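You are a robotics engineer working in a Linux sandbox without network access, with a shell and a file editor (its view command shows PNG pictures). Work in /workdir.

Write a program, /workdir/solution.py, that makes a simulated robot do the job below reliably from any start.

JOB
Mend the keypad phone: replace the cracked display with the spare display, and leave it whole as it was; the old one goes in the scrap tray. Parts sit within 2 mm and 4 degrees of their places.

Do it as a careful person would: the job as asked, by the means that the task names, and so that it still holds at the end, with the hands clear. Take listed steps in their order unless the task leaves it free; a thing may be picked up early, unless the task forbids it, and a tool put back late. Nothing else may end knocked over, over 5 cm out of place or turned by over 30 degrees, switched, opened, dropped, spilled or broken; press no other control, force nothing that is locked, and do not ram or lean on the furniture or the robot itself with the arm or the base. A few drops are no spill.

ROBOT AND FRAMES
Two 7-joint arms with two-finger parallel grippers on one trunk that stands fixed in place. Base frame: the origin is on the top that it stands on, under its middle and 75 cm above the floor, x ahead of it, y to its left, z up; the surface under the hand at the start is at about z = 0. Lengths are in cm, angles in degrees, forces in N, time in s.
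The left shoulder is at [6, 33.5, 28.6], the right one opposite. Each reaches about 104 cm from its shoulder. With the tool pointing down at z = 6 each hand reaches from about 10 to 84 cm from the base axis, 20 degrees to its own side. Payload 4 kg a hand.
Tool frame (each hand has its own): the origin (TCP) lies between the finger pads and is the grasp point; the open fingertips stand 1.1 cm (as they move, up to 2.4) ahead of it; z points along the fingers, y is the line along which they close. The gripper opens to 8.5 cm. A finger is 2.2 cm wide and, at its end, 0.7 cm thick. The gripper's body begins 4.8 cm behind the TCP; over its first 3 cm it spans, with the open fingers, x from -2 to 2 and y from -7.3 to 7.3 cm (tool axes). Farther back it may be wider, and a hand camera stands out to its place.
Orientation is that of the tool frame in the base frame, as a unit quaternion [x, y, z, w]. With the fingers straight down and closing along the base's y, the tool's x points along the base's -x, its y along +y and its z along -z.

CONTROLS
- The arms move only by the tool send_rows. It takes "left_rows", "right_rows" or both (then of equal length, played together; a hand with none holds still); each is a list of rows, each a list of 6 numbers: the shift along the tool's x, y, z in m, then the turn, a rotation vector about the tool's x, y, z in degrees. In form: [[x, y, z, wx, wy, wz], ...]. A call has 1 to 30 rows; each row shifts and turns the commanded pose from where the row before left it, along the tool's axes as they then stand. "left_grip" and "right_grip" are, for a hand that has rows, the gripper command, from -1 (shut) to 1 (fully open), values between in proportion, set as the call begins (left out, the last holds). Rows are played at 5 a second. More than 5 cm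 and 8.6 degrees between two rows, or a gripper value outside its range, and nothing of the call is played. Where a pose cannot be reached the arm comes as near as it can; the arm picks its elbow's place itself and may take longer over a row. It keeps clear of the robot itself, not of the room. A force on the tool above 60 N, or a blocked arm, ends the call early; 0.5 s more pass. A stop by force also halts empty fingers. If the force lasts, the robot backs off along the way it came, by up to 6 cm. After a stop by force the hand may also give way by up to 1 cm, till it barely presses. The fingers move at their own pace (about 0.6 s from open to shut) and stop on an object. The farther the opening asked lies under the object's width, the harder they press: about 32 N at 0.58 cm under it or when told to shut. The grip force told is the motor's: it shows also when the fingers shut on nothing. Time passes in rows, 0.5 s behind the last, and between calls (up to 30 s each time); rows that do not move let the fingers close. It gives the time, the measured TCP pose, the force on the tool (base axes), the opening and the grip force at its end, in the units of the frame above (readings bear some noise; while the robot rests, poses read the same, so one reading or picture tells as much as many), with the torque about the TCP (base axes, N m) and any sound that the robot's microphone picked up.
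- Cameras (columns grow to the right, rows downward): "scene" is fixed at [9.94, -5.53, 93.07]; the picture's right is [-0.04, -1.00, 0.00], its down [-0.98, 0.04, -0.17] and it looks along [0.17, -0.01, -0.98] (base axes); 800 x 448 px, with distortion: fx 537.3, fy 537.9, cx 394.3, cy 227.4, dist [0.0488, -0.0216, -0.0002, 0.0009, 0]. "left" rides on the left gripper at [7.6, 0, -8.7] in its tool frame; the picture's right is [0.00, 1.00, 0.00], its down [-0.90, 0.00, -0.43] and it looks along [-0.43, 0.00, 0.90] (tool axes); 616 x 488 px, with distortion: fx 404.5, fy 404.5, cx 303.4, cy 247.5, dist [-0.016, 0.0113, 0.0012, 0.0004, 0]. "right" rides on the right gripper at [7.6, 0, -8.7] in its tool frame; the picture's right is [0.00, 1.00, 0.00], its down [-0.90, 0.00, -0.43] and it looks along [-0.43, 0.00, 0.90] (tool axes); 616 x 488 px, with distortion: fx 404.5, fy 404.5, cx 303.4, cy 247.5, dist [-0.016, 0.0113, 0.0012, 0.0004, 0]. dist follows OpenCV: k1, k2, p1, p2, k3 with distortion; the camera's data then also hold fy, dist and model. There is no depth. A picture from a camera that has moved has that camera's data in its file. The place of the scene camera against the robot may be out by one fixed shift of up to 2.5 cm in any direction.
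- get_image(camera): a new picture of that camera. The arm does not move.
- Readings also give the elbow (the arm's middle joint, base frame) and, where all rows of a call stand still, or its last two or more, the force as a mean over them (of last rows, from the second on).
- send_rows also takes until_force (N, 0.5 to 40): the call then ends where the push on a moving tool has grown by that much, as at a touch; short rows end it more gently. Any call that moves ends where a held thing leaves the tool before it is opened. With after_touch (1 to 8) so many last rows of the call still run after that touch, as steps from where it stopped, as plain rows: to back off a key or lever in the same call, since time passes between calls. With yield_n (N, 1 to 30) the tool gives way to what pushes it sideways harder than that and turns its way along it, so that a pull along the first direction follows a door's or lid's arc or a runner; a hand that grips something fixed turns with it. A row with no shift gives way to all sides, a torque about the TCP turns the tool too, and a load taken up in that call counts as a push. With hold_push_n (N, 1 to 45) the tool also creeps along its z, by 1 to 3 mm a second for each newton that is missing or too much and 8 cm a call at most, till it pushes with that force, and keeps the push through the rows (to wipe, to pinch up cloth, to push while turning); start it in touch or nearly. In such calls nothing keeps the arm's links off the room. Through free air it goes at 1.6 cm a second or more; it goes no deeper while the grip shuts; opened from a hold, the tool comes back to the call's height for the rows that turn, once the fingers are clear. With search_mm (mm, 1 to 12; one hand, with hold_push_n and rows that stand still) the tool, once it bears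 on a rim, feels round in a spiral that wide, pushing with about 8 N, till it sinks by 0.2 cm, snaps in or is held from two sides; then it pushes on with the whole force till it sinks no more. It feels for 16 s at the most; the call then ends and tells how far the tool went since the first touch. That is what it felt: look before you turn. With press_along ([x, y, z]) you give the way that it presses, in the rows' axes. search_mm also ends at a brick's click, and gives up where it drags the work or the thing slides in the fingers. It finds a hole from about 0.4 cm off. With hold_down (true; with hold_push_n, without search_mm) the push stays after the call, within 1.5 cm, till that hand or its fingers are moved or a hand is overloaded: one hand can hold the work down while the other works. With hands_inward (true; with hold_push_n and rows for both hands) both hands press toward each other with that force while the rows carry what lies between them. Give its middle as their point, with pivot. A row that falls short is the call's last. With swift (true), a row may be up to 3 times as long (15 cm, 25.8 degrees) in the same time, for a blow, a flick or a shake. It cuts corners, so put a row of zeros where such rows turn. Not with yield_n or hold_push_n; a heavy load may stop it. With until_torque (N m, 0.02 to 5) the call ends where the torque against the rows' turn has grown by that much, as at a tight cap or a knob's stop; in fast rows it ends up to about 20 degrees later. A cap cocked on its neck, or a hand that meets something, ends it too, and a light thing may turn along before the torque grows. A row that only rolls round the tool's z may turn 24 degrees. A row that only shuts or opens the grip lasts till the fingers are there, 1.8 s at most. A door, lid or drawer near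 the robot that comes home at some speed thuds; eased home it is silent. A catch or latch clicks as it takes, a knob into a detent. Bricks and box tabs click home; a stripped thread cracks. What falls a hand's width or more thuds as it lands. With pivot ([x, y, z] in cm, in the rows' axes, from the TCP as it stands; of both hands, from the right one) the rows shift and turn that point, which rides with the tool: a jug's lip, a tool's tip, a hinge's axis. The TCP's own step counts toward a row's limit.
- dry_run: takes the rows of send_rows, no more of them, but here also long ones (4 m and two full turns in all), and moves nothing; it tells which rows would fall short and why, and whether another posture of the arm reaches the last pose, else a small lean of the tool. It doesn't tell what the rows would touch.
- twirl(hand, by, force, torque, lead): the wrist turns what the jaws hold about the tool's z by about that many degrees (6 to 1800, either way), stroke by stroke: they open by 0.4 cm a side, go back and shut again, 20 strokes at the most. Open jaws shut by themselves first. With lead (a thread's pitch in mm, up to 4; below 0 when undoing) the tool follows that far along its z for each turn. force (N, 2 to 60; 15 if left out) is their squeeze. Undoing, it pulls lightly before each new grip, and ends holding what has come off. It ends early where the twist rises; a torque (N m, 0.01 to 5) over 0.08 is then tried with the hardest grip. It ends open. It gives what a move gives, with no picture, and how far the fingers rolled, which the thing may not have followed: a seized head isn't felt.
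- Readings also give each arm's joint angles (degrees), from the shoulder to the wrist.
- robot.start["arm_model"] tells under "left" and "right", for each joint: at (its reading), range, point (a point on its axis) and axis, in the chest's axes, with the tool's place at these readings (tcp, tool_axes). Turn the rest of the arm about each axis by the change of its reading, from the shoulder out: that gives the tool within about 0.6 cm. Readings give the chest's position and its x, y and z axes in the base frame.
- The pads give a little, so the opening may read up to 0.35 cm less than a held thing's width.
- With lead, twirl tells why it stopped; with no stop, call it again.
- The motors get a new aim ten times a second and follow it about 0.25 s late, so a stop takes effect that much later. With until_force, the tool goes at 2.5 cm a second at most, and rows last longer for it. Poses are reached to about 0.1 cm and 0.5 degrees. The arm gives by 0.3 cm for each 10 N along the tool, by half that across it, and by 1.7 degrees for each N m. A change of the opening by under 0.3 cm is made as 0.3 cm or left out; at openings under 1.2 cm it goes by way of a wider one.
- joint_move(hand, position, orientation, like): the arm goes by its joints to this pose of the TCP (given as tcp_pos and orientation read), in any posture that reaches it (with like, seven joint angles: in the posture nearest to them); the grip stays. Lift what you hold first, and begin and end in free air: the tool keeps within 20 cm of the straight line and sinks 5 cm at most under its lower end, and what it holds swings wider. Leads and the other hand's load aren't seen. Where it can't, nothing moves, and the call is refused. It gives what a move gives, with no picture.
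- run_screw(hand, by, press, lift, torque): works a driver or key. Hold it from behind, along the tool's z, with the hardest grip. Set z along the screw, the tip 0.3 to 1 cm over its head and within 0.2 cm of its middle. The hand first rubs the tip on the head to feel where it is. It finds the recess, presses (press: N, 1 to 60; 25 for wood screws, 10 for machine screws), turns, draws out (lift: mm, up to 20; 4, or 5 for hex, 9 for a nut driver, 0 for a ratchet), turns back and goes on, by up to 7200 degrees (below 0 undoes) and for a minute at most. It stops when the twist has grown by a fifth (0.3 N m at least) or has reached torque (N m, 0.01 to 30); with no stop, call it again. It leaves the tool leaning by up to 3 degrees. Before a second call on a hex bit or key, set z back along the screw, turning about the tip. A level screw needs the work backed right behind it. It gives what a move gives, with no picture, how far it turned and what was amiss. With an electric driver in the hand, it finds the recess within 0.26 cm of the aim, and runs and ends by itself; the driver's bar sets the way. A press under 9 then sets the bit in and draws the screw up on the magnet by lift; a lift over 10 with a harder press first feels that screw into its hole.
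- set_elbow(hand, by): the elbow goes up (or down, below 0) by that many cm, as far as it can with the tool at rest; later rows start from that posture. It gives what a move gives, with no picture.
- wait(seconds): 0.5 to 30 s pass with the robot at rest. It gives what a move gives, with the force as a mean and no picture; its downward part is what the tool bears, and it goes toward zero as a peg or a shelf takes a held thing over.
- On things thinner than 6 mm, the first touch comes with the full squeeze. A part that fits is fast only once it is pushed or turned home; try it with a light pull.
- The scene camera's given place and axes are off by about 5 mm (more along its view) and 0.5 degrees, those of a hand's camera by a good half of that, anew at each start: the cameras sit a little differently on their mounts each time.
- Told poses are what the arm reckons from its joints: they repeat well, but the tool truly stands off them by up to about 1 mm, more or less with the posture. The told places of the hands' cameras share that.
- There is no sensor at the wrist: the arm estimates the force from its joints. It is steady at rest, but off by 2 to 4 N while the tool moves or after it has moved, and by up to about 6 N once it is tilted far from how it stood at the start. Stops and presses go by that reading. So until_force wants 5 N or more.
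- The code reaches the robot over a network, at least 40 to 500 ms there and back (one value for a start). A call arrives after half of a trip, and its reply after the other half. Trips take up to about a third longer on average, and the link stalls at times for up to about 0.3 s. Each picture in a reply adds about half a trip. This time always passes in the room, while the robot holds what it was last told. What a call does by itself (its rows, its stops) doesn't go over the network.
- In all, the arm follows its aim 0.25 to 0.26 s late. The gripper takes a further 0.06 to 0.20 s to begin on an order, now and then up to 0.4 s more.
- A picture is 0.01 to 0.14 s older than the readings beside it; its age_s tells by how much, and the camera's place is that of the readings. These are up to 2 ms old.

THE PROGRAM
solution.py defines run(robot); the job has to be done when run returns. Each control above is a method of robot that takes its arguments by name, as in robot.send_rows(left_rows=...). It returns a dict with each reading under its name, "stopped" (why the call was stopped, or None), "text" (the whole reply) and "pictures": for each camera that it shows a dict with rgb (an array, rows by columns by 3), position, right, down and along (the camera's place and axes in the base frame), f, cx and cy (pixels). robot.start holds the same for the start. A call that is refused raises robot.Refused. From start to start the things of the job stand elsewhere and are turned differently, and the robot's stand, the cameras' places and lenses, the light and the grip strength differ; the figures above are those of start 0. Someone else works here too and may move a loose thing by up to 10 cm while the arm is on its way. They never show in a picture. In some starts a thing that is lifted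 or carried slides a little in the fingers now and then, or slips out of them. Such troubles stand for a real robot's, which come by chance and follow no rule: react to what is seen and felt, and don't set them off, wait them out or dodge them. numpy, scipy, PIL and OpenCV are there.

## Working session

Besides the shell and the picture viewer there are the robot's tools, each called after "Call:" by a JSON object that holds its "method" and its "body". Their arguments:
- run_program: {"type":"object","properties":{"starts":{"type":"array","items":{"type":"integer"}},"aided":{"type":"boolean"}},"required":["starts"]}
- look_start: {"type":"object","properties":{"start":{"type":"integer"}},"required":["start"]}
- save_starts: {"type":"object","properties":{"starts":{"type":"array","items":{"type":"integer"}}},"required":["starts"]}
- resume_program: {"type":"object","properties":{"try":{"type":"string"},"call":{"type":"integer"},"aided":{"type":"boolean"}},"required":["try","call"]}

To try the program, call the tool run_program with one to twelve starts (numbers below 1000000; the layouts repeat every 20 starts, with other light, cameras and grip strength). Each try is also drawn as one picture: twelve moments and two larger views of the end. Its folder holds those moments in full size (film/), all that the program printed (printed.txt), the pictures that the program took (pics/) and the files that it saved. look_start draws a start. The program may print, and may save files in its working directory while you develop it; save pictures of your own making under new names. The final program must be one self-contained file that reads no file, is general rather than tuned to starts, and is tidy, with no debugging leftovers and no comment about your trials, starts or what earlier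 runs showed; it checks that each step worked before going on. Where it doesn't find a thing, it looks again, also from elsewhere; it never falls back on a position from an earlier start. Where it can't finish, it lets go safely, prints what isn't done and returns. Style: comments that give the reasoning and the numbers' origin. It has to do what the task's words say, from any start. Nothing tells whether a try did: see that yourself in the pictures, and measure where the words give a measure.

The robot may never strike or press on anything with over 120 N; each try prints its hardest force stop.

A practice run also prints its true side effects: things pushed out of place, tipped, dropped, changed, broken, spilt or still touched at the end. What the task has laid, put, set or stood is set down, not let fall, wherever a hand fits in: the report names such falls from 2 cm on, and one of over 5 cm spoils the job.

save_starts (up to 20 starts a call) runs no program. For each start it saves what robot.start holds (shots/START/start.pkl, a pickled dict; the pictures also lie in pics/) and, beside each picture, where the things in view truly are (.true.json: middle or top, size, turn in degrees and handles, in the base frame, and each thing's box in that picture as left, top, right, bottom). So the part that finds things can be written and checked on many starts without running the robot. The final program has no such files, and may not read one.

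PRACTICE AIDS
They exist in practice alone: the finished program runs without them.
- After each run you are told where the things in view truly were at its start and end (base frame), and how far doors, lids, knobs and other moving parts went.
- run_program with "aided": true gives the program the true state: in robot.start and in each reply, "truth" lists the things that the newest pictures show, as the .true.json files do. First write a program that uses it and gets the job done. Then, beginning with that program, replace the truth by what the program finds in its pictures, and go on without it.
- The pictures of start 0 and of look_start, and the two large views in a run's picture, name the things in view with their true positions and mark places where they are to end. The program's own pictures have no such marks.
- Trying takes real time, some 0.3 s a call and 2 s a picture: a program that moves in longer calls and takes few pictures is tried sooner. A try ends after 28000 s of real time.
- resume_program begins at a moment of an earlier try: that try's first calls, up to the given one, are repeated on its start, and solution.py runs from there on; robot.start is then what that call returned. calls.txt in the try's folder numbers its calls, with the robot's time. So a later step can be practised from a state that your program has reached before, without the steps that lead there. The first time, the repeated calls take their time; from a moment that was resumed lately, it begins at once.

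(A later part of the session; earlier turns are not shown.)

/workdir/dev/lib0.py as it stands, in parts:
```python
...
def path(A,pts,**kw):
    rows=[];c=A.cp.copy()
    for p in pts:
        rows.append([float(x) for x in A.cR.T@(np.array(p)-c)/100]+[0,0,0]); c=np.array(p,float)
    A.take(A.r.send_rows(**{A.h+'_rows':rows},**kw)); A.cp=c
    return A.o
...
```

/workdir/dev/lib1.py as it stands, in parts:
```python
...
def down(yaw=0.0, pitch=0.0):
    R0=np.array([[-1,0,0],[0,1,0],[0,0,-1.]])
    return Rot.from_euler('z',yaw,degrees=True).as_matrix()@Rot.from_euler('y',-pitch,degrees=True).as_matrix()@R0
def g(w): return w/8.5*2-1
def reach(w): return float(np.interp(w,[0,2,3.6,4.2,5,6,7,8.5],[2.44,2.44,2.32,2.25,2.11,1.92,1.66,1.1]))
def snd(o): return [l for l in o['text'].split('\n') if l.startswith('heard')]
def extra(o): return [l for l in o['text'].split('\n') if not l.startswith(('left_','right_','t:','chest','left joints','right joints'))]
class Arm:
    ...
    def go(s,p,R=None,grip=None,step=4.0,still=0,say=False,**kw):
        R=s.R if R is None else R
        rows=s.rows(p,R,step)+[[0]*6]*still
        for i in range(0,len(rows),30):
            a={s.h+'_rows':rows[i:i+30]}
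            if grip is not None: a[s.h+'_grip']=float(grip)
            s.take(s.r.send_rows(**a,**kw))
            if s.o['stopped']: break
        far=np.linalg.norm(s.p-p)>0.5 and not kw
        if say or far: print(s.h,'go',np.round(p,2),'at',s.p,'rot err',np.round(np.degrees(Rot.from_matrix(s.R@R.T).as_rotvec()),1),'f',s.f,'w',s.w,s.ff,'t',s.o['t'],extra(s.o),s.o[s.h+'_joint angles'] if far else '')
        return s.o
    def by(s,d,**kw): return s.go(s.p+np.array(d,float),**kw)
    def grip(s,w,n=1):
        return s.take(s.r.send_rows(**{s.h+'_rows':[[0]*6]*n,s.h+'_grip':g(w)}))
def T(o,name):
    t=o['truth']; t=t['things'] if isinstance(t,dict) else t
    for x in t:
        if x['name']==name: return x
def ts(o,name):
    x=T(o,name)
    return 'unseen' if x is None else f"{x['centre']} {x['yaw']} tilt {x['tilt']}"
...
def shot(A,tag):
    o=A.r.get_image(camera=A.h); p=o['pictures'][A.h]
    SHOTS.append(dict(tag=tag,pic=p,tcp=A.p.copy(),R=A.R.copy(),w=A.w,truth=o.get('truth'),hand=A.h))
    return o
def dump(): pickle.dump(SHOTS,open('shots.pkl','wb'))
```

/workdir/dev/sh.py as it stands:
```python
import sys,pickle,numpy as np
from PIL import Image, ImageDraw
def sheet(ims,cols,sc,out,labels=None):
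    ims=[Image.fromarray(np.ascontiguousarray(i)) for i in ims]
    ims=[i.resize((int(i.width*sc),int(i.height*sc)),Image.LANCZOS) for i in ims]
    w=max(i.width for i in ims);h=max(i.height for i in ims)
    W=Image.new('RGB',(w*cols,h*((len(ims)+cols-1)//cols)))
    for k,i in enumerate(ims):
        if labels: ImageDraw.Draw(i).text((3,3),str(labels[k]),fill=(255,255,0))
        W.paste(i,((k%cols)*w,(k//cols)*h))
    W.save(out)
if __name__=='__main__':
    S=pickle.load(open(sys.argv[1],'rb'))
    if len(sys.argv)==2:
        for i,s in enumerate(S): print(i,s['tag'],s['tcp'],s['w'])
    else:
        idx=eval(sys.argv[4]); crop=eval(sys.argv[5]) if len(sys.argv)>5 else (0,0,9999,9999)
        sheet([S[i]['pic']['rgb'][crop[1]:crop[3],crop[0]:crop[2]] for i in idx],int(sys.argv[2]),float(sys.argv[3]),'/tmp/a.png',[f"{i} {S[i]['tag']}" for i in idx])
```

```bash
cd /workdir; head -22 runs/011_start1/printed.txt
```

```text
cover top 2.6100000000000003 [-1.5 -0.6  0.9]
ztip 2.19
     z 0.5 fz 0.3 w 5.0 32.9 2.3 0 1.6 []
     z 0.5 fz -4.0 w 5.0 32.8 2.3 0 1.6 []
     z 4.0 fz 0.3 w 5.0 33.0 2.6 0 1.5 ['heard: pop']
     z 1.2 fz -0.3 w 5.0 33.1 2.4 0 1.5 []
     z 1.0 fz 1.9 w 5.0 32.9 2.3 0 1.5 []
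     z 0.9 fz 4.7 w 5.0 33.3 2.3 0 1.5 []
     z 0.9 fz 6.9 w 5.0 33.4 2.3 0 1.5 []
     z 0.9 fz 8.7 w 5.0 33.2 2.3 0 1.5 []
     z 0.8 fz 10.9 w 5.0 33.3 2.3 0 1.5 []
     z 0.7 fz 14.4 w 5.0 33.2 2.3 0 1.5 []
     z 0.7 fz 16.7 w 5.0 32.9 2.3 0 1.5 []
     z 0.6 fz 18.9 w 5.0 33.3 2.3 0 1.5 []
     z -0.5 fz 19.7 w 5.0 33.4 2.2 0 1.5 ['heard: snap']
left go [28.78 -4.98  6.25] at [28.85 -4.98  5.35] rot err [ 0.1  0.6 -0. ] f [ 0.4 -0.7 -0.7] w 6.0 0.1 t 26.4 [] [47.9, 39.5, -15.9, 105.5, 16.3, 37.4, 106.7]
    left [28.8, -5.0, 2.2] -90.0 tilt 0 [28.8, -5.0, 1.5] -90.0 tilt 0
ztip 2.0500000000000003
     z 0.5 fz -1.6 w 5.0 33.5 2.3 0 1.6 []
     z 0.5 fz -3.2 w 5.0 33.5 2.3 0 1.6 []
     z 0.3 fz -8.7 w 5.0 33.2 2.3 0 1.6 []
     z 0.3 fz -12.4 w 5.0 33.3 2.3 0 1.6 []
```

```bash
cd /workdir; cat > dev/e11.py <<'EOF'
D=down()
def views(L,x,y,z,tag,yaws=(-35,35)):
    for (dz,yaw,pit) in [(3.5,0,0),(6.5,0,0),(3.0,0,-25),(3.5,yaws[0],0),(3.5,yaws[1],0),(3.5,0,12)]:
        Rm=down(yaw,pit); 
        L.go(np.array([x,y,z+dz])-Rm[:,0]*[1,1,0]*(1.5 if pit>=0 else 4.0),Rm,grip=1); shot(L,tag)
    L.go([x,y,z+5],D)
def put(L,x,y,z,w,name):
    L.go([x,y,L.p[2]],D,step=2); shot(L,'held_'+name)
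    L.go([x,y,z+1.0],D,step=1)
    L.by([0,0,-2],step=0.2,until_force=5); print('put',L.p,L.w)
    L.grip(w); o=L.by([0,0,3],step=1); print('   ',ts(o,name))
def probe(L,P,F,name):
    for off in [(0,0),(.07,0),(-.07,0),(0,.07),(0,-.07),(.14,0),(-.14,0),(0,.14),(0,-.14),(.22,0),(-.22,0),(0,.22),(0,-.22)]:
        Tg=P+[off[0],off[1],0]
        L.go(Tg+[0,0,.8],D); L.go(Tg+[0,0,.6],D); e=L.p-P
        if off==(0,0): shot(L,name+'_hover')
        o=L.by([0,0,-1.2],step=.1,until_force=F)
        print('probe',name,off,'hover',np.round(e[:2]*10,1),'end',np.round((L.p-P)*10,1),'f',L.f,'w',L.w,snd(o),ts(o,name))
        o=L.by([0,0,.8],step=.2)
        if snd(o) or o['stopped']: print('       up',extra(o))
def take(L,name,ztip,w,F,dx=0,sq=0.7):
    o=shot(L,'pre'); x,y,_=T(o,name)['centre']; x+=dx
    P=np.array([x,y,ztip+reach(w)])
    L.go(P+[0,0,2],D,grip=g(w+1.0)); shot(L,name+'_above')
    L.go(P+[0,0,.3],D);L.go(P,D)
    shot(L,name+'_around')
    L.grip(w-sq); P=L.p.copy(); print('take',name,'ztip',P[2]-reach(L.w),L.w,L.ff,L.f)
    shot(L,name+'_gripped')
    o=L.by([0,0,1],step=0.1); print('   lifted',L.w,L.ff,extra(o),ts(o,name),L.p-P)
    shot(L,name+'_lifted')
    if F: probe(L,P,F,name)
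    o=L.go(P+[0,0,1.6],D)
def run(robot):
    L=Arm(robot,'left')
    L.go([30,0,18],D); L.go([28,0,22],down(0,-25)); o=shot(L,'survey')
    m=T(o,'parts mat'); a=np.radians(m['yaw']); ex=np.array([np.cos(a),np.sin(a)]); ey=np.array([-np.sin(a),np.cos(a)])
    M=lambda u,v: np.array(m['centre'][:2])+u*ex+v*ey
    sp=T(o,'spare display')['centre']; tr=T(o,'scrap')['top']
    views(L,28.8,-5,2.6,'whole')
    take(L,'phone cover',1.97,5.0,8)
    put(L,*M(-4.5,3.5),3.3,6.2,'phone cover')
    views(L,*M(-4.5,3.5),1.9,'cover_mat')
    L.go([28.8,-5,8],D)
    views(L,28.8,-5,2.6,'open1')
    take(L,'keypad',2.36,3.75,6)
    put(L,*M(-4,-5.5),2.9,5.0,'keypad')
    views(L,*M(-4,-5.5),1.0,'keypad_mat')
    L.go([28.8,-5,8],D)
    views(L,28.8,-5,2.6,'open2')
    take(L,'display bezel',2.08,4.3,6,dx=.3)
    put(L,*M(4,4),3.4,5.5,'display bezel')
    views(L,*M(4,4),1.5,'bezel_mat')
    views(L,sp[0],sp[1],1.5,'spare_mat')
    L.go([28.8,-5,8],D)
    views(L,28.8,-5,2.6,'open3')
    take(L,'cracked display',2.14,3.6,6)
    put(L,tr[0],tr[1],2.7,4.6,'cracked display')
    L.go([tr[0],tr[1],12],D,grip=1); shot(L,'tray')
    L.go([28.8,-5,8],D)
    views(L,28.8,-5,2.6,'open4')
    L.go([28,0,22],down(0,-25)); shot(L,'survey2')
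    dump()
EOF
cat dev/lib1.py dev/e11.py > solution.py
```

```text
(no output)
```

Call:
{"method": "run_program", "body": {"starts": [2], "aided": true}}

```text
start 2: the program ran to its end; ended at 478 s after 408 calls; force stops 0; side effects: none; picture: runs/012_start2/film.png
truly, at the start (base frame, cm): spare display middle [33.1, 9.1, 1.3], turned -69.0 degrees; keypad middle [26.2, -5.0, 2.3], turned -90.0 degrees; display bezel middle [31.3, -5.0, 2.2], turned -90.0 degrees; phone cover middle [28.8, -5.0, 2.2], turned -90.0 degrees; cracked display middle [31.5, -5.0, 2.2], turned -90.0 degrees; scrap top [23.1, -17.0, 0.4], turned -87.0 degrees; leaflet middle [60.5, -11.3, 13.3], turned -91.0 degrees; parts mat middle [36.6, 15.3, 0.6], turned -69.0 degrees; keypad phone middle [28.8, -5.0, 1.5], turned -90.0 degrees
truly, at the end (base frame, cm): spare display middle [33.1, 9.1, 1.3], turned -69.0 degrees; keypad middle [29.8, 17.1, 1.3], turned -90.0 degrees; display bezel middle [41.3, 13.0, 1.2], turned -90.0 degrees; phone cover middle [38.3, 20.8, 1.4], turned -90.0 degrees; cracked display middle [31.5, -5.0, 2.2], turned -90.0 degrees; scrap top [23.1, -17.0, 0.4], turned -87.0 degrees; keypad phone middle [28.8, -5.0, 1.5], turned -90.0 degrees; scrap tray middle [23.1, -17.0, 1.1], turned -87.0 degrees; parts mat middle [36.6, 15.3, 0.6], turned -69.0 degrees; leaflet middle [60.5, -11.3, 13.3], turned -91.0 degrees
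[] [31.3, -5.2, 2.7] -90.0 tilt 0
probe display bezel (0.22, 0) hover [2.5 0.5] end [2.6 0.2 4. ] f [-0.5 -0.6  1.4] w 4.29 [] [31.5, -5.0, 2.6] -90.0 tilt 0
probe display bezel (-0.22, 0) hover [-2.8  0.5] end [-2.3 -0.4  3.7] f [-0.1 -0.3  0.7] w 4.29 [] [31.0, -5.0, 2.6] -90.0 tilt 1
probe display bezel (0, 0.22) hover [0.  1.5] end [0.2 0.7 1.5] f [-0.9 -3.4  0.6] w 4.29 [] [31.3, -4.9, 2.3] -90.0 tilt 0
probe display bezel (0, -0.22) hover [-0.2 -2.8] end [-0.6 -2.9  4. ] f [ 0.4 -1.4  1. ] w 4.29 [] [31.2, -5.3, 2.6] -90.0 tilt 0
put [41.74 12.96  3.46] 4.29
    [41.3, 13.0, 1.2] -90.0 tilt 0
take cracked display ztip 2.3250000000000006 3.0 0.0 [ 0.2 -1.9  3.6]
   lifted 3.0 0.1 [] [31.5, -4.9, 2.2] -90.0 tilt 0 [-0.02  0.11  0.75]
probe cracked display (0, 0) hover [0.8 0. ] end [ 0.5 -0.1  0. ] f [-0.7  0.2  0.5] w 3.0 [] [31.5, -4.9, 2.2] -90.0 tilt 0
probe cracked display (0.07, 0) hover [ 1.3 -0.4] end [ 1.1 -0.8 -0.1] f [-0.8 -1.9 -0.1] w 3.85 [] [31.6, -5.0, 2.2] -90.0 tilt 0
probe cracked display (-0.07, 0) hover [-0.7  0.9] end [-0.2  0.2  0.2] f [0.3 0.4 1.8] w 2.96 [] [31.6, -4.9, 2.2] -90.0 tilt 0
probe cracked display (0, 0.07) hover [0.3 0.7] end [0.5 0.6 0.1] f [-0.7  0.1  1.8] w 2.96 [] [31.6, -5.0, 2.2] -90.0 tilt 0
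probe cracked display (0, -0.07) hover [ 0.  -0.7] end [-0.1 -1.   0.2] f [0.4 0.1 1.1] w 2.96 [] [31.5, -4.9, 2.1] -90.0 tilt 0
probe cracked display (0.14, 0) hover [0.9 0.3] end [ 1.1 -0.3  0. ] f [-0.6  0.   0.6] w 2.96 [] [31.5, -5.0, 2.2] -90.0 tilt 0
probe cracked display (-0.14, 0) hover [-1.4 -0.6] end [-1.  -0.4  0.1] f [ 0.5 -0.8  2.2] w 2.96 [] [31.5, -5.0, 2.2] -90.0 tilt 0
probe cracked display (0, 0.14) hover [-0.5  1.5] end [-0.4  1.2  0.1] f [ 1.3 -1.   0.9] w 2.96 [] [31.5, -5.0, 2.1] -90.0 tilt 0
probe cracked display (0, -0.14) hover [ 0.2 -0.7] end [ 0.2 -1.2  0. ] f [ 0.5 -0.4  1.7] w 2.96 [] [31.5, -5.0, 2.1] -90.0 tilt 0
probe cracked display (0.22, 0) hover [1.6 0.3] end [1.6 0.  0. ] f [-0.4  0.2  1.5] w 2.96 [] [31.5, -5.0, 2.2] -90.0 tilt 0
probe cracked display (-0.22, 0) hover [-2.4  0.2] end [-2.  -0.4  0.1] f [ 0.  -0.1  2.1] w 2.96 [] [31.5, -5.0, 2.2] -90.0 tilt 0
probe cracked display (0, 0.22) hover [-0.1  1.9] end [-0.1  1.9  0.1] f [-0.7 -0.5  1.1] w 2.96 [] [31.5, -5.0, 2.1] -90.0 tilt 0
probe cracked display (0, -0.22) hover [-0.9 -1.9] end [-0.8 -2.5  0.3] f [-1.2 -0.2  1.4] w 2.96 [] [31.5, -5.0, 2.1] -90.0 tilt 0
put [ 23.12 -17.05   2.78] 2.96
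    [31.5, -5.0, 2.2] -90.0 tilt 0
```

```bash
cd /workdir; cut -c1-200 runs/012_start2/printed.txt | head -56;  python3 dev/sh.py runs/012_start2/shots.pkl | awk '{printf "%s:%s ",$1,$2}'
```

```text
take phone cover ztip 1.9700000000000002 5.0 28.0 [-0.6 -0.5  0.8]
   lifted 5.0 28.1 ['heard: pop'] [28.8, -4.9, 3.2] -90.0 tilt 0 [-0.02  0.06  1.03]
probe phone cover (0, 0) hover [-0.2  0.6] end [-0.1 -0.1  1.3] f [ 0.2 -0.7  1.4] w 5.0 [] [28.8, -5.0, 2.3] -90.0 tilt 0
probe phone cover (0.07, 0) hover [ 0.9 -1.1] end [ 0.5 -0.8  1.3] f [-0.5 -0.5  0.9] w 5.0 [] [28.9, -5.1, 2.4] -90.0 tilt 0
probe phone cover (-0.07, 0) hover [-0.5 -0.5] end [-0.3 -0.9  1.4] f [0.7 0.2 1.5] w 5.0 [] [28.8, -5.1, 2.4] -90.0 tilt 0
probe phone cover (0, 0.07) hover [0.1 1. ] end [0.4 0.3 1.3] f [-0.5 -1.4  1.4] w 5.0 [] [28.8, -4.9, 2.3] -90.0 tilt 0
probe phone cover (0, -0.07) hover [ 0.6 -0.8] end [ 0.4 -1.5  1.6] f [ 0.8 -0.7  0.9] w 5.0 [] [28.9, -5.1, 2.4] -90.0 tilt 0
probe phone cover (0.14, 0) hover [1.9 0.5] end [1.8 0.3 2.6] f [0.  0.8 1.9] w 5.0 [] [29.0, -4.9, 2.5] -90.0 tilt 0
probe phone cover (-0.14, 0) hover [-2.  -0.8] end [-0.9 -0.6  1.3] f [ 2.  -0.1  0.9] w 5.0 [] [28.7, -5.0, 2.3] -90.0 tilt 0
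probe phone cover (0, 0.14) hover [0.2 2.1] end [0.8 1.8 6.3] f [-0.1 -0.7  0.6] w 5.0 [] [28.9, -4.8, 2.8] -90.0 tilt 0
probe phone cover (0, -0.14) hover [ 0.1 -1.5] end [ 0.2 -1.8  1.6] f [-0.3  1.4  1.9] w 5.0 [] [28.8, -5.2, 2.4] -90.0 tilt 0
probe phone cover (0.22, 0) hover [ 2.6 -0.4] end [2.4 0.1 2.8] f [-0.4  0.1  1.9] w 5.0 [] [29.0, -5.0, 2.5] -90.0 tilt 0
probe phone cover (-0.22, 0) hover [-1.9 -0.5] end [-1.  -0.6  1.3] f [ 1.4 -0.5  0.7] w 5.0 [] [28.7, -5.0, 2.4] -90.0 tilt 0
probe phone cover (0, 0.22) hover [0.  2.5] end [0.1 2.6 6.3] f [-0.6 -0.2  0.9] w 5.0 [] [28.8, -4.7, 2.8] -90.0 tilt 0
probe phone cover (0, -0.22) hover [ 0.8 -1.8] end [ 0.5 -2.2  2.1] f [0.  0.1 1.1] w 5.0 [] [28.9, -5.2, 2.4] -90.0 tilt 0
put [38.31 20.81  4.06] 3.96
    [38.2, 20.8, 1.4] -90.0 tilt 0
take keypad ztip 2.4335 3.63 26.9 [ 0.2 -0.5  2.4]
   lifted 3.63 26.8 [] [26.2, -5.1, 3.3] -90.0 tilt 1 [-0.06 -0.02  0.88]
probe keypad (0, 0) hover [-0.3  1.3] end [-0.6  1.   0.1] f [0.5 0.2 1.8] w 3.63 [] [26.2, -5.0, 2.4] -90.0 tilt 1
probe keypad (0.07, 0) hover [ 0.8 -1. ] end [ 0.5 -1.3  0.6] f [0.1 0.3 0.8] w 3.63 [] [26.4, -5.2, 2.4] -90.0 tilt 0
probe keypad (-0.07, 0) hover [-0.7 -0.2] end [-0.5  0.2  0. ] f [0.3 0.1 1.5] w 3.63 [] [26.2, -5.1, 2.4] -90.0 tilt 1
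probe keypad (0, 0.07) hover [0.6 0.7] end [0.6 0.6 0.7] f [-0.5 -0.6  0.7] w 3.63 [] [26.3, -5.0, 2.4] -90.0 tilt 1
probe keypad (0, -0.07) hover [-0.1 -1.5] end [-0.2 -0.7 -0.2] f [-0.7 -1.1  0.9] w 3.63 [] [26.3, -5.2, 2.4] -90.0 tilt 0
probe keypad (0.14, 0) hover [1.8 0.3] end [2.2 0.1 3.4] f [-0.5 -0.7  0.9] w 3.63 [] [26.5, -5.1, 2.7] -90.0 tilt 1
probe keypad (-0.14, 0) hover [-1.8  0.3] end [-2.4 -0.2  0.6] f [-0.6 -0.1  1.2] w 3.63 [] [26.1, -5.1, 2.4] -90.0 tilt 0
probe keypad (0, 0.14) hover [0.6 1.1] end [0.3 1.8 0.6] f [-0.4 -0.2  1.3] w 3.63 [] [26.3, -4.9, 2.4] -90.0 tilt 1
probe keypad (0, -0.14) hover [-0.1 -1.2] end [ 0.  -1.7  0.7] f [ 0.4 -0.3  0.9] w 3.63 [] [26.3, -5.3, 2.4] -90.0 tilt 1
probe keypad (0.22, 0) hover [ 2.2 -0.3] end [1.8 0.1 3.7] f [ 0.3 -0.1  1. ] w 3.63 [] [26.5, -5.1, 2.7] -90.0 tilt 1
probe keypad (-0.22, 0) hover [-1.7 -0.1] end [-2.  -0.8  0.7] f [0.2 0.4 1.4] w 3.63 [] [26.1, -5.2, 2.5] -90.0 tilt 1
probe keypad (0, 0.22) hover [0.2 2.4] end [-0.2  1.6  0.1] f [-0.3 -0.4  1.4] w 3.63 [] [26.3, -5.0, 2.4] -90.0 tilt 1
probe keypad (0, -0.22) hover [ 0.  -1.4] end [ 0.1 -1.3  0.4] f [-0.1  0.2  0.8] w 3.63 [] [26.3, -5.2, 2.4] -90.0 tilt 1
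put [30.08 17.05  3.83] 3.63
    [29.8, 17.1, 1.3] -90.0 tilt 14
take display bezel ztip 2.1357500000000003 4.29 28.8 [-1.9 -2.8  2.1]
   lifted 4.29 27.8 ['heard: pop'] [31.3, -4.9, 3.1] -90.0 tilt 0 [0.03 0.07 0.95]
probe display bezel (0, 0) hover [-0.4  0.4] end [-0.5  0.5  1.4] f [-0.6 -0.4  1.1] w 4.29 [] [31.2, -4.9, 2.3] -90.0 tilt 0
probe display bezel (0.07, 0) hover [0.7 0.2] end [ 0.9 -1.   3.9] f [0.8 0.  2.6] w 4.29 [] [31.4, -5.0, 2.6] -90.0 tilt 0
probe display bezel (-0.07, 0) hover [-0.4  0.6] end [-0.6  0.3  1.5] f [-0.1 -0.5  0.4] w 4.29 [] [31.2, -4.9, 2.3] -90.0 tilt 0
probe display bezel (0, 0.07) hover [0.5 1.3] end [-0.2  0.4  1.4] f [-0.3 -1.   0.9] w 4.29 [] [31.2, -4.9, 2.3] -90.0 tilt 0
probe display bezel (0, -0.07) hover [ 1.1 -0.8] end [ 0.4 -1.1  1.7] f [ 0.1 -1.3  1. ] w 4.29 [] [31.3, -5.1, 2.3] -90.0 tilt 0
probe display bezel (0.14, 0) hover [ 0.6 -0.2] end [ 0.7 -0.6  1.3] f [-0.2 -0.6  1.2] w 4.29 [] [31.3, -5.0, 2.3] -90.0 tilt 0
probe display bezel (-0.14, 0) hover [-1.6  0.3] end [-1.5  0.   3.9] f [-0.8 -0.5  1. ] w 4.29 [] [31.1, -5.0, 2.6] -90.0 tilt 0
probe display bezel (0, 0.14) hover [0.3 1.7] end [-0.1  0.7  1.5] f [ 0.5 -1.6  2.3] w 4.29 [] [31.2, -4.9, 2.3] -90.0 tilt 0
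probe display bezel (0, -0.14) hover [ 0.  -1.9] end [ 0.2 -2.2  5.4] f [-0.3 -1.1  1.1] w 4.29 [] [31.3, -5.2, 2.7] -90.0 tilt 0
probe display bezel (0.22, 0) hover [2.5 0.5] end [2.6 0.2 4. ] f [-0.5 -0.6  1.4] w 4.29 [] [31.5, -5.0, 2.6] -90.0 tilt 0
probe display bezel (-0.22, 0) hover [-2.8  0.5] end [-2.3 -0.4  3.7] f [-0.1 -0.3  0.7] w 4.29 [] [31.0, -5.0, 2.6] -90.0 tilt 1
probe display bezel (0, 0.22) hover [0.  1.5] end [0.2 0.7 1.5] f [-0.9 -3.4  0.6] w 4.29 [] [31.3, -4.9, 2.3] -90.0 tilt 0
probe display bezel (0, -0.22) hover [-0.2 -2.8] end [-0.6 -2.9  4. ] f [ 0.4 -1.4  1. ] w 4.29 [] [31.2, -5.3, 2.6] -90.0 tilt 0
put [41.74 12.96  3.46] 4.29
    [41.3, 13.0, 1.2] -90.0 tilt 0
take cracked display ztip 2.3250000000000006 3.0 0.0 [ 0.2 -1.9  3.6]
   lifted 3.0 0.1 [] [31.5, -4.9, 2.2] -90.0 tilt 0 [-0.02  0.11  0.75]
probe cracked display (0, 0) hover [0.8 0. ] end [ 0.5 -0.1  0. ] f [-0.7  0.2  0.5] w 3.0 [] [31.5, -4.9, 2.2] -90.0 tilt 0
probe cracked display (0.07, 0) hover [ 1.3 -0.4] end [ 1.1 -0.8 -0.1] f [-0.8 -1.9 -0.1] w 3.85 [] [31.6, -5.0, 2.2] -90.0 tilt 0
probe cracked display (-0.07, 0) hover [-0.7  0.9] end [-0.2  0.2  0.2] f [0.3 0.4 1.8] w 2.96 [] [31.6, -4.9, 2.2] -90.0 tilt 0
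0:survey 1:whole 2:whole 3:whole 4:whole 5:whole 6:whole 7:pre 8:phone 9:phone 10:phone 11:phone 12:phone 13:held_phone 14:cover_mat 15:cover_mat 16:cover_mat 17:cover_mat 18:cover_mat 19:cover_mat 20:open1 21:open1 22:open1 23:open1 24:open1 25:open1 26:pre 27:keypad_above 28:keypad_around 29:keypad_gripped 30:keypad_lifted 31:keypad_hover 32:held_keypad 33:keypad_mat 34:keypad_mat 35:keypad_mat 36:keypad_mat 37:keypad_mat 38:keypad_mat 39:open2 40:open2 41:open2 42:open2 43:open2 44:open2 45:pre 46:display 47:display 48:display 49:display 50:display 51:held_display 52:bezel_mat 53:bezel_mat 54:bezel_mat 55:bezel_mat 56:bezel_mat 57:bezel_mat 58:spare_mat 59:spare_mat 60:spare_mat 61:spare_mat 62:spare_mat 63:spare_mat 64:open3 65:open3 66:open3 67:open3 68:open3 69:open3 70:pre 71:cracked 72:cracked 73:cracked 74:cracked 75:cracked 76:held_cracked 77:tray 78:open4 79:open4 80:open4 81:open4 82:open4 83:open4 84:survey2 
```

```bash
cd /workdir; python3 dev/sh.py runs/012_start2/shots.pkl 3 1 '[13,32,33,49,52,71,72,73,84]'
```

```text
(no output)
```

View /tmp/a.png

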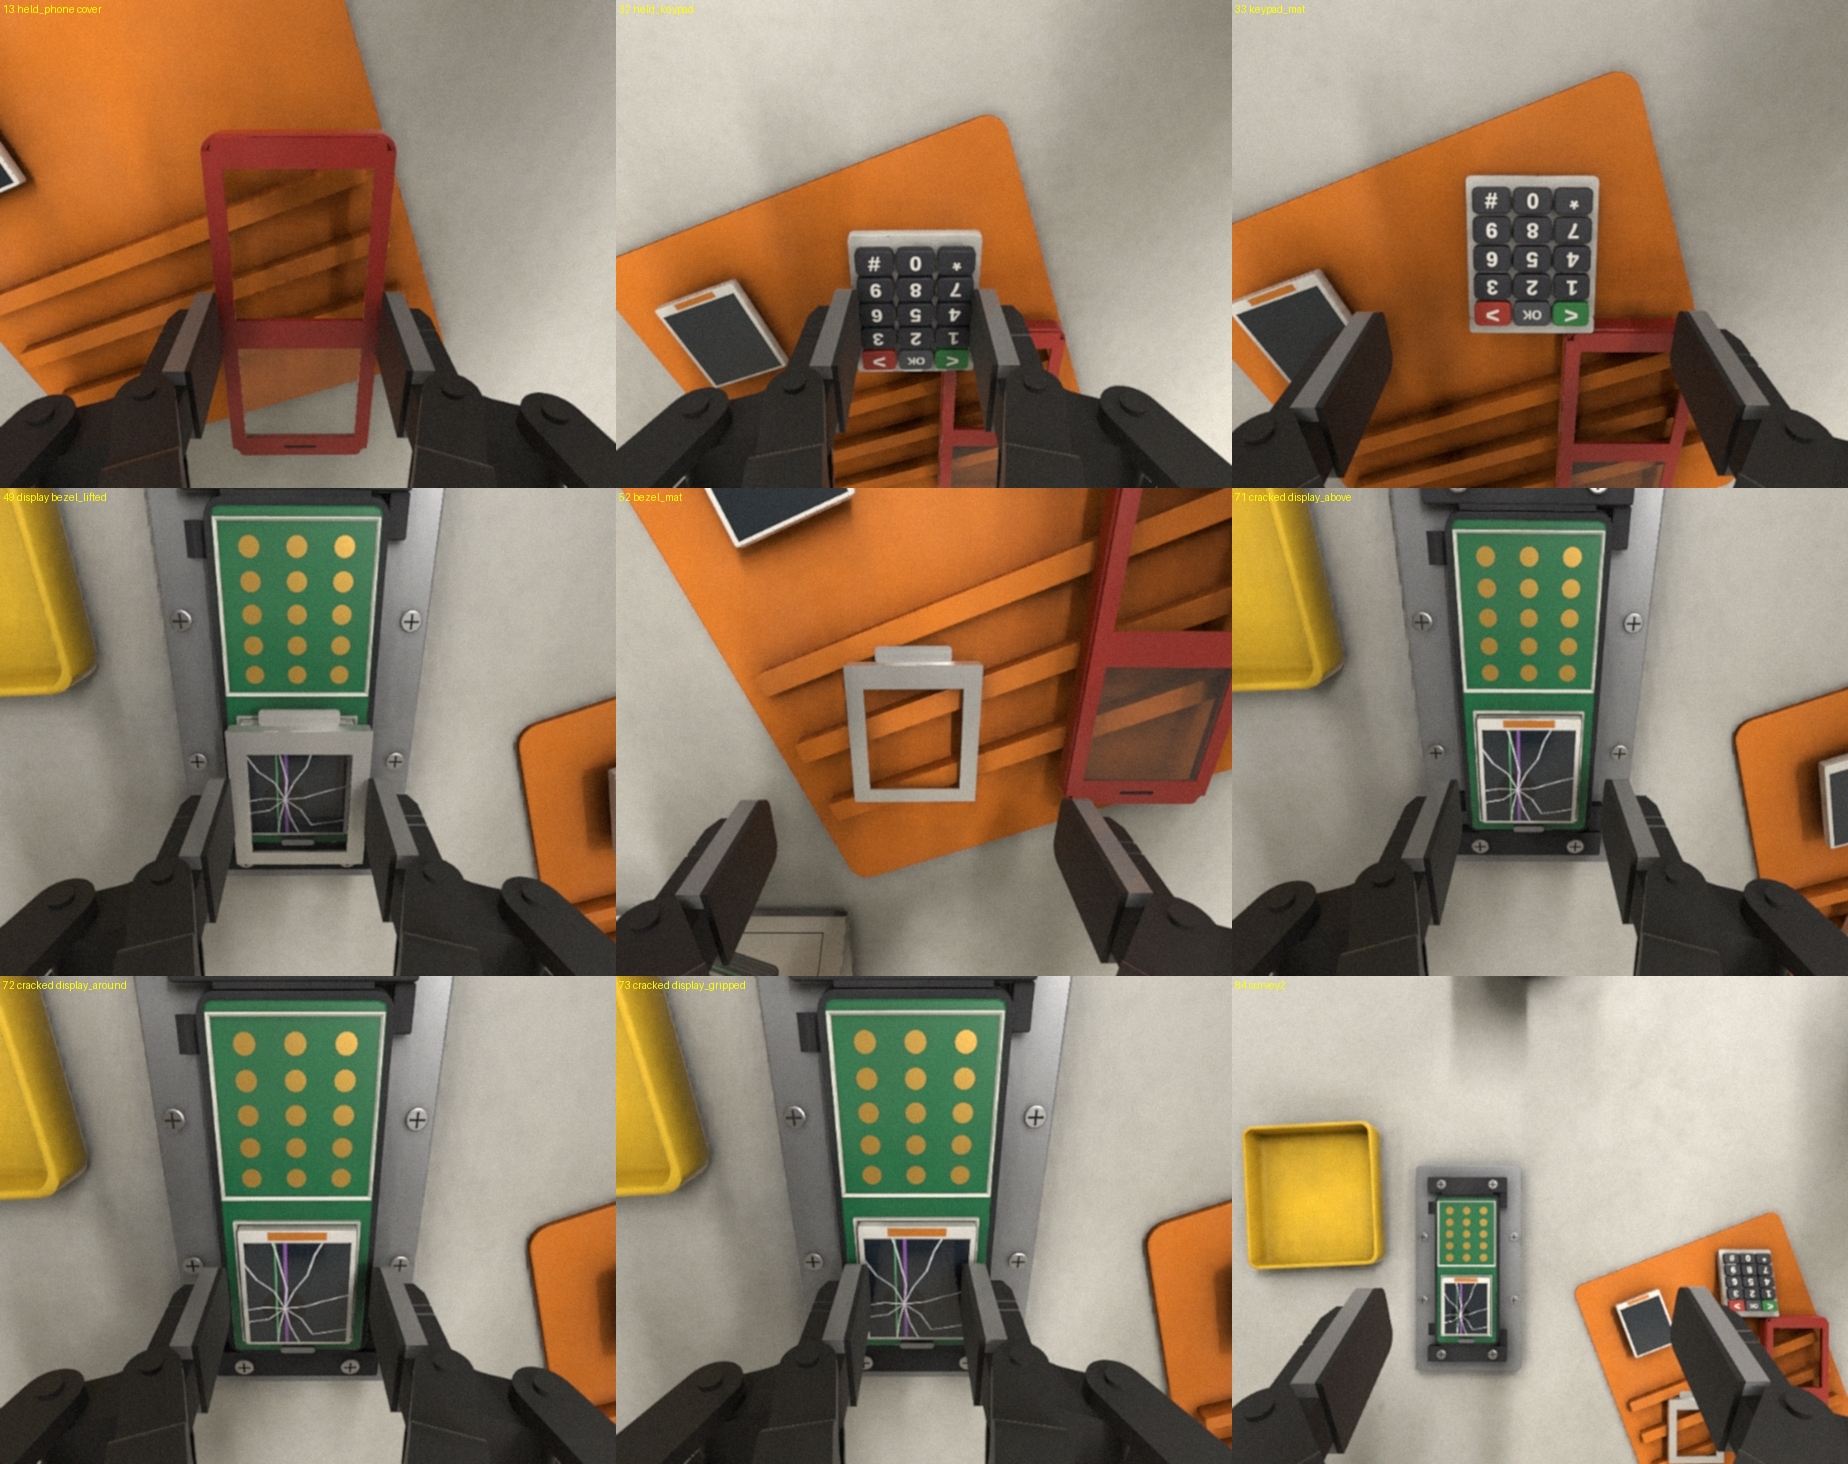

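```bash
cd /workdir; python3 dev/sh.py runs/012_start2/shots.pkl | sed -n '14p;29,31p;48,50p;72,75p'; grep -n get_image runs/012_start2/calls.txt | sed -n '70,72p'
sed -i 's/if say or far: print/if say or far or (s.o["stopped"] and "as much as was asked" not in s.o["stopped"]): print/' dev/lib1.py
cat > dev/e12.py <<'EOF'
D=down()
def run(robot):
    L=Arm(robot,'left'); name='cracked display'
    for up,seq in [(0.03,[3.3]),(0.03,[3.3,3.0]),(0.03,[2.9]),(0.1,[3.3]),(0.1,[3.3,3.0]),(0.1,[2.9]),(0.16,[3.3]),(0.16,[3.3,3.0]),(-.05,[3.3]),(-.05,[2.9])]:
        o=shot(L,'pre'); x,y,_=T(o,name)['centre']
        L.go([x,y,5.5],D,grip=g(4.0)); L.go([x,y,4.9],D)
        L.by([0,0,-1],step=.1,until_force=5); zt=L.p[2]-reach(L.w); f=L.f[2]; w=L.w
        L.by([0,0,.3]); L.go([x,y,zt+up+reach(3.6)],D); z0=L.p[2]-reach(3.6)
        r=[]
        for s in seq: L.grip(s); r.append((L.w,L.ff,round(L.p[2]-reach(3.6),2),L.f[2]))
        P=L.p.copy(); o=L.by([0,0,1.5],step=.3)
        print('touch',round(zt,2),f,w,'tip',round(z0,2),seq,r,'lifted',L.w,L.ff,ts(o,name),round(L.p[2]-P[2],2))
        if L.ff>3:
            L.by([0,3,0]); o=L.by([0,-3,0]); print('     carried',L.w,L.ff,ts(o,name))
            L.go(P+[0,0,.5],D); L.go(P+[0,0,.3],D); L.by([0,0,-1],step=.1,until_force=5); print('     down',(L.p-P).round(2),L.w)
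        L.grip(4.2); o=L.by([0,0,1]); print('     ',ts(o,name))
EOF
cat dev/lib1.py dev/e12.py > solution.py
```

```text
13 held_phone cover [38.3  20.62  5.68] 5.0
28 keypad_around [26.37 -5.15  4.72] 4.74
29 keypad_gripped [26.37 -5.16  4.75] 3.63
30 keypad_lifted [26.31 -5.18  5.63] 3.63
47 display bezel_around [31.57 -4.98  4.31] 5.33
48 display bezel_gripped [31.62 -5.03  4.37] 4.29
49 display bezel_lifted [31.65 -4.96  5.32] 4.29
71 cracked display_above [31.44 -4.92  6.48] 4.59
72 cracked display_around [31.47 -4.92  4.52] 4.59
73 cracked display_gripped [31.52 -5.02  4.69] 3.0
74 cracked display_lifted [31.5  -4.91  5.44] 3.0
319:319 369.8 s get_image
321:321 371.0 s get_image
323:323 372.5 s get_image
```

```bash
cd /workdir; sed -n 316,326p runs/012_start2/calls.txt
```

```text
316 367.9 s send_rows
317 368.0 s get_image
318 369.7 s send_rows
319 369.8 s get_image
320 370.9 s send_rows
321 371.0 s get_image
322 372.4 s send_rows
323 372.5 s get_image
324 373.4 s send_rows
325 374.2 s send_rows
326 374.3 s get_image
```

Call:
{"method": "resume_program", "body": {"try": "012_start2", "call": 322, "aided": true}}

```text
start 2: the program ran to its end; ended at 532 s after 143 calls; force stops 0; side effects: none; picture: runs/013_start2/film.png
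truly, at the start (base frame, cm): spare display middle [33.1, 9.1, 1.3], turned -69.0 degrees; keypad middle [26.2, -5.0, 2.3], turned -90.0 degrees; display bezel middle [31.3, -5.0, 2.2], turned -90.0 degrees; phone cover middle [28.8, -5.0, 2.2], turned -90.0 degrees; cracked display middle [31.5, -5.0, 2.2], turned -90.0 degrees; scrap top [23.1, -17.0, 0.4], turned -87.0 degrees; leaflet middle [60.5, -11.3, 13.3], turned -91.0 degrees; parts mat middle [36.6, 15.3, 0.6], turned -69.0 degrees; keypad phone middle [28.8, -5.0, 1.5], turned -90.0 degrees
truly, at the end (base frame, cm): spare display middle [33.1, 9.1, 1.3], turned -69.0 degrees; cracked display middle [31.5, -5.0, 2.2], turned -90.0 degrees; scrap top [23.1, -17.0, 0.4], turned -87.0 degrees; keypad phone middle [28.8, -5.0, 1.5], turned -90.0 degrees; scrap tray middle [23.1, -17.0, 1.1], turned -87.0 degrees; parts mat middle [36.6, 15.3, 0.6], turned -69.0 degrees; leaflet middle [60.5, -11.3, 13.3], turned -91.0 degrees
9, 3.5] -90.0 tilt 0 1.32
     carried 3.59 27.1 [31.4, -4.9, 3.5] -90.0 tilt 0
     down [ 0.02 -0.04  0.01] 3.59
      [31.5, -5.0, 2.2] -90.0 tilt 0
touch 1.93 1.2 3.89 tip 1.93 [2.9] [(3.59, 28.1, np.float64(2.03), np.float64(2.7))] lifted 3.59 27.7 [31.5, -5.0, 3.6] -90.0 tilt 0 1.44
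     carried 3.59 27.8 [31.5, -5.0, 3.5] -90.0 tilt 0
     down [-0.01 -0.04  0.09] 3.59
      [31.5, -5.0, 2.2] -90.0 tilt 0
touch 1.95 1.8 3.89 tip 2.07 [3.3] [(3.59, 10.6, np.float64(2.07), np.float64(-0.4))] lifted 3.59 11.4 [31.4, -4.9, 3.7] -90.0 tilt 0 1.52
     carried 3.59 11.2 [31.4, -4.9, 3.7] -90.0 tilt 0
     down [ 0.08  0.   -0.04] 3.59
      [31.6, -5.0, 2.2] -90.0 tilt 2
touch 1.91 1.5 3.96 tip 1.99 [3.3, 3.0] [(3.59, 10.6, np.float64(2.03), np.float64(3.3)), (3.59, 27.8, np.float64(2.06), np.float64(1.2))] lifted 3.59 27.4 [31.5, -5.0, 3.7] -90.0 tilt 2 1.43
     carried 3.59 27.0 [31.6, -4.9, 3.6] -90.0 tilt 2
     down [ 0.02 -0.01  0.  ] 3.59
      [31.5, -5.0, 2.2] -90.0 tilt 0
touch 1.94 1.5 3.92 tip 2.08 [2.9] [(3.59, 28.2, np.float64(2.07), np.float64(0.5))] lifted 3.59 27.5 [31.5, -5.0, 3.6] -90.0 tilt 0 1.51
     carried 3.59 26.9 [31.4, -5.0, 3.6] -90.0 tilt 0
     down [ 0.05 -0.02  0.07] 3.59
      [31.5, -5.0, 2.2] -90.0 tilt 0
touch 1.93 0.7 3.96 tip 2.04 [3.3] [(3.59, 11.1, np.float64(2.05), np.float64(0.1))] lifted 3.59 10.7 [31.5, -4.9, 3.7] -90.0 tilt 0 1.49
     carried 3.59 10.4 [31.5, -4.9, 3.6] -90.0 tilt 0
     down [ 0.   -0.02  0.  ] 3.59
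      [31.5, -5.0, 2.2] -90.0 tilt 0
touch 1.92 1.0 3.96 tip 2.13 [3.3, 3.0] [(3.18, 2.5, np.float64(2.34), np.float64(2.5)), (2.89, 0.0, np.float64(2.37), np.float64(3.8))] lifted 2.89 0.0 [31.5, -4.9, 2.2] -90.0 tilt 0 1.26
      [31.5, -4.9, 2.2] -90.0 tilt 0
left go [31.47 -5.01  4.41] at [31.48 -4.97  4.21] rot err [0.1 0.1 0.1] f [-0.2 -0.3  0.8] w 3.92 0.0 t 504.5 ['stopped in row 1 (left hand): the held thing left the tool; the commanded pose is now the measured one'] 
touch 1.87 3.9 4.25 tip 1.89 [3.3] [(3.59, 10.7, np.float64(2.03), np.float64(3.9))] lifted 3.59 10.9 [31.5, -4.8, 3.5] -90.0 tilt 0 1.32
     carried 3.59 11.0 [31.4, -4.8, 3.4] -90.0 tilt 1
     down [-0.03 -0.04  0.02] 3.59
      [31.5, -5.0, 2.2] -90.0 tilt 0
touch 1.93 0.6 3.96 tip 1.89 [2.9] [(3.59, 28.3, np.float64(2.03), np.float64(2.9))] lifted 3.59 27.8 [31.5, -5.0, 3.5] -90.0 tilt 1 1.36
     carried 3.59 27.6 [31.5, -4.9, 3.5] -90.0 tilt 1
     down [ 0.04 -0.01  0.01] 3.59
      [31.5, -5.0, 2.2] -90.0 tilt 0
```

```bash
cd /workdir; cat > dev/geo.py <<'EOF'
import numpy as np, cv2, pickle
from scipy.spatial.transform import Rotation as Rot
from scipy.optimize import least_squares
def cam(p,cal=np.zeros(6)):
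    R=np.stack([p['right'],p['down'],p['along']],1); u,_,v=np.linalg.svd(R); R=u@v
    return R@Rot.from_rotvec(np.radians(cal[3:])).as_matrix(), np.array(p['position'])+R@cal[:3]
def K(p): return np.array([[p['f'],0,p['cx']],[0,p['fy'],p['cy']],[0,0,1]])
def proj(p,X,cal=np.zeros(6)):
    R,t=cam(p,cal); Y=(np.asarray(X,float).reshape(-1,3)-t)@R
    x,y=Y[:,0]/Y[:,2],Y[:,1]/Y[:,2]; r=x*x+y*y; k1,k2,p1,p2,k3=p['dist']; s=1+r*(k1+r*(k2+r*k3))
    return np.stack([p['f']*(x*s+2*p1*x*y+p2*(r+2*x*x))+p['cx'],p['fy']*(y*s+p1*(r+2*y*y)+2*p2*x*y)+p['cy']],1)
def back(p,uv,z,cal=np.zeros(6)):
    R,t=cam(p,cal); n=cv2.undistortPoints(np.asarray(uv,float).reshape(-1,1,2),K(p),np.array(p['dist'])).reshape(-1,2)
    d=np.c_[n,np.ones(len(n))]@R.T; return t+d*((z-t[2])/d[:,2])[:,None]
def rect(p,c,z,half,res,cal=np.zeros(6),yaw=0):
    a=np.arange(-half[0],half[0]+1e-6,res); b=np.arange(-half[1],half[1]+1e-6,res)
    A,B=np.meshgrid(a,b,indexing='ij'); cs,sn=np.cos(np.radians(yaw)),np.sin(np.radians(yaw))
    uv=proj(p,np.stack([c[0]+A*cs-B*sn,c[1]+A*sn+B*cs,z+0*A],-1),cal).reshape(*A.shape,2).astype(np.float32)
    return cv2.remap(p['rgb'],uv[...,0],uv[...,1],cv2.INTER_CUBIC)
EOF
cat > dev/ba.py <<'EOF'
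import sys; sys.path.insert(0,'dev')
from geo import *
S=pickle.load(open('runs/012_start2/shots.pkl','rb'))
idx=list(range(64,73))+list(range(78,84))
obs=[]
for i in idx:
    p=S[i]['pic']; im=p['rgb'].astype(float); a=im[...,0]-im[...,1]
    m=((a>-12)&(im[...,0]-im[...,2]>40)).astype(np.uint8)
    n,l,st,c=cv2.connectedComponentsWithStats(m)
    pts=[c[k] for k in range(1,n) if 80<st[k,4]<700 and 0.6<st[k,2]/st[k,3]<1.6 and st[k,4]>0.65*st[k,2]*st[k,3]]
    W=back(p,pts,2.0); ok=(abs(W[:,0]-26.2)<3)&(abs(W[:,1]+5)<2.2); pts=np.array(pts)[ok]; W=W[ok]
    if len(W)!=15: print(i,len(W)); continue
    o=np.argsort(W[:,0]).reshape(5,3); o=np.array([r[np.argsort(W[r,1])] for r in o]).ravel()
    obs.append((p,pts[o])); print(i,W.mean(0).round(2))
def X(q):
    g=np.array([[(i-2)*q[10],(j-1)*q[11],0] for i in range(5) for j in range(3)])
    return g@Rot.from_euler('z',q[9],degrees=True).as_matrix().T+q[6:9]
def res(q): return np.concatenate([(proj(p,X(q),q[:6])-u).ravel() for p,u in obs])
r=least_squares(res,np.r_[np.zeros(6),26.2,-5,2,0,1,1.2]); print(r.x.round(3),np.std(r.fun))
for k,(p,u) in enumerate(obs): e=proj(p,X(r.x),r.x[:6])-u; print(e.mean(0).round(2),e.std(0).round(2))
EOF
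python3 dev/ba.py
```

```text
64 [25.86 -5.08  2.  ]
65 [25.85 -5.08  2.  ]
66 [25.9  -5.06  2.  ]
67 [25.78 -4.96  2.  ]
68 [25.94 -5.09  2.  ]
69 [25.81 -5.05  2.  ]
70 [25.83 -5.08  2.  ]
71 [25.85 -5.06  2.  ]
72 [25.85 -5.05  2.  ]
78 [25.9  -5.05  2.  ]
79 [25.86 -5.12  2.  ]
80 [25.88 -5.08  2.  ]
81 [25.8  -4.98  2.  ]
82 [26.   -5.19  2.  ]
83 [25.86 -5.06  2.  ]
[ 1.7000e-02  9.2000e-02  5.1000e-02 -3.4000e-02  5.6100e-01 -2.7600e-01
  2.5986e+01 -4.9380e+00  1.9280e+00  3.8600e-01  8.9700e-01  1.2960e+00] 0.6284302968386826
[ 0.25 -0.14] [0.08 0.07]
[-0.38  0.1 ] [0.09 0.07]
[-0.55 -0.23] [0.09 0.1 ]
[0.12 0.45] [0.09 0.05]
[-1.32  0.09] [0.12 0.05]
[-0.24  0.81] [0.09 0.18]
[-0.3   0.53] [0.09 0.09]
[-0.14  0.24] [0.06 0.07]
[0.03 0.42] [0.09 0.07]
[-0.6  -1.34] [0.06 0.11]
[ 0.63 -0.16] [0.08 0.08]
[-0.    0.19] [0.13 0.2 ]
[ 0.55 -0.42] [0.07 0.05]
[1.88 0.41] [0.06 0.07]
[ 0.08 -0.94] [0.08 0.05]
```

```bash
cd /workdir; cat > dev/r1.py <<'EOF'
import sys; sys.path.insert(0,'dev')
from geo import *
from sh import sheet
S=pickle.load(open('runs/012_start2/shots.pkl','rb'))
cal=np.array([.017,.092,.051,-.034,.561,-.276])
def grid(im,half,res):
    im=im.copy(); h,w=im.shape[:2]
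    for a in range(-int(half[0]),int(half[0])+1):
        y=int(round((a+half[0])/res)); cv2.line(im,(0,y),(14,y),(0,255,255)); cv2.line(im,(w-14,y),(w,y),(0,255,255)); cv2.putText(im,str(a),(16,y+4),0,.4,(0,255,255))
    for b in range(-int(half[1]),int(half[1])+1):
        x=int(round((b+half[1])/res)); cv2.line(im,(x,0),(x,14),(0,255,255)); cv2.line(im,(x,h-14),(x,h),(0,255,255))
    return im
if __name__=='__main__':
    half=(8,4.0);res=.0125
    ims=[grid(rect(S[i]['pic'],(28.79,-4.92),z,half,res,cal,.39),half,res) for i,z in eval(sys.argv[1])]
    sheet(ims,3,1,'/tmp/a.png')
EOF
python3 dev/r1.py '[(3,2.55),(22,2.65),(66,1.95)]'
```

```text
(no output)
```

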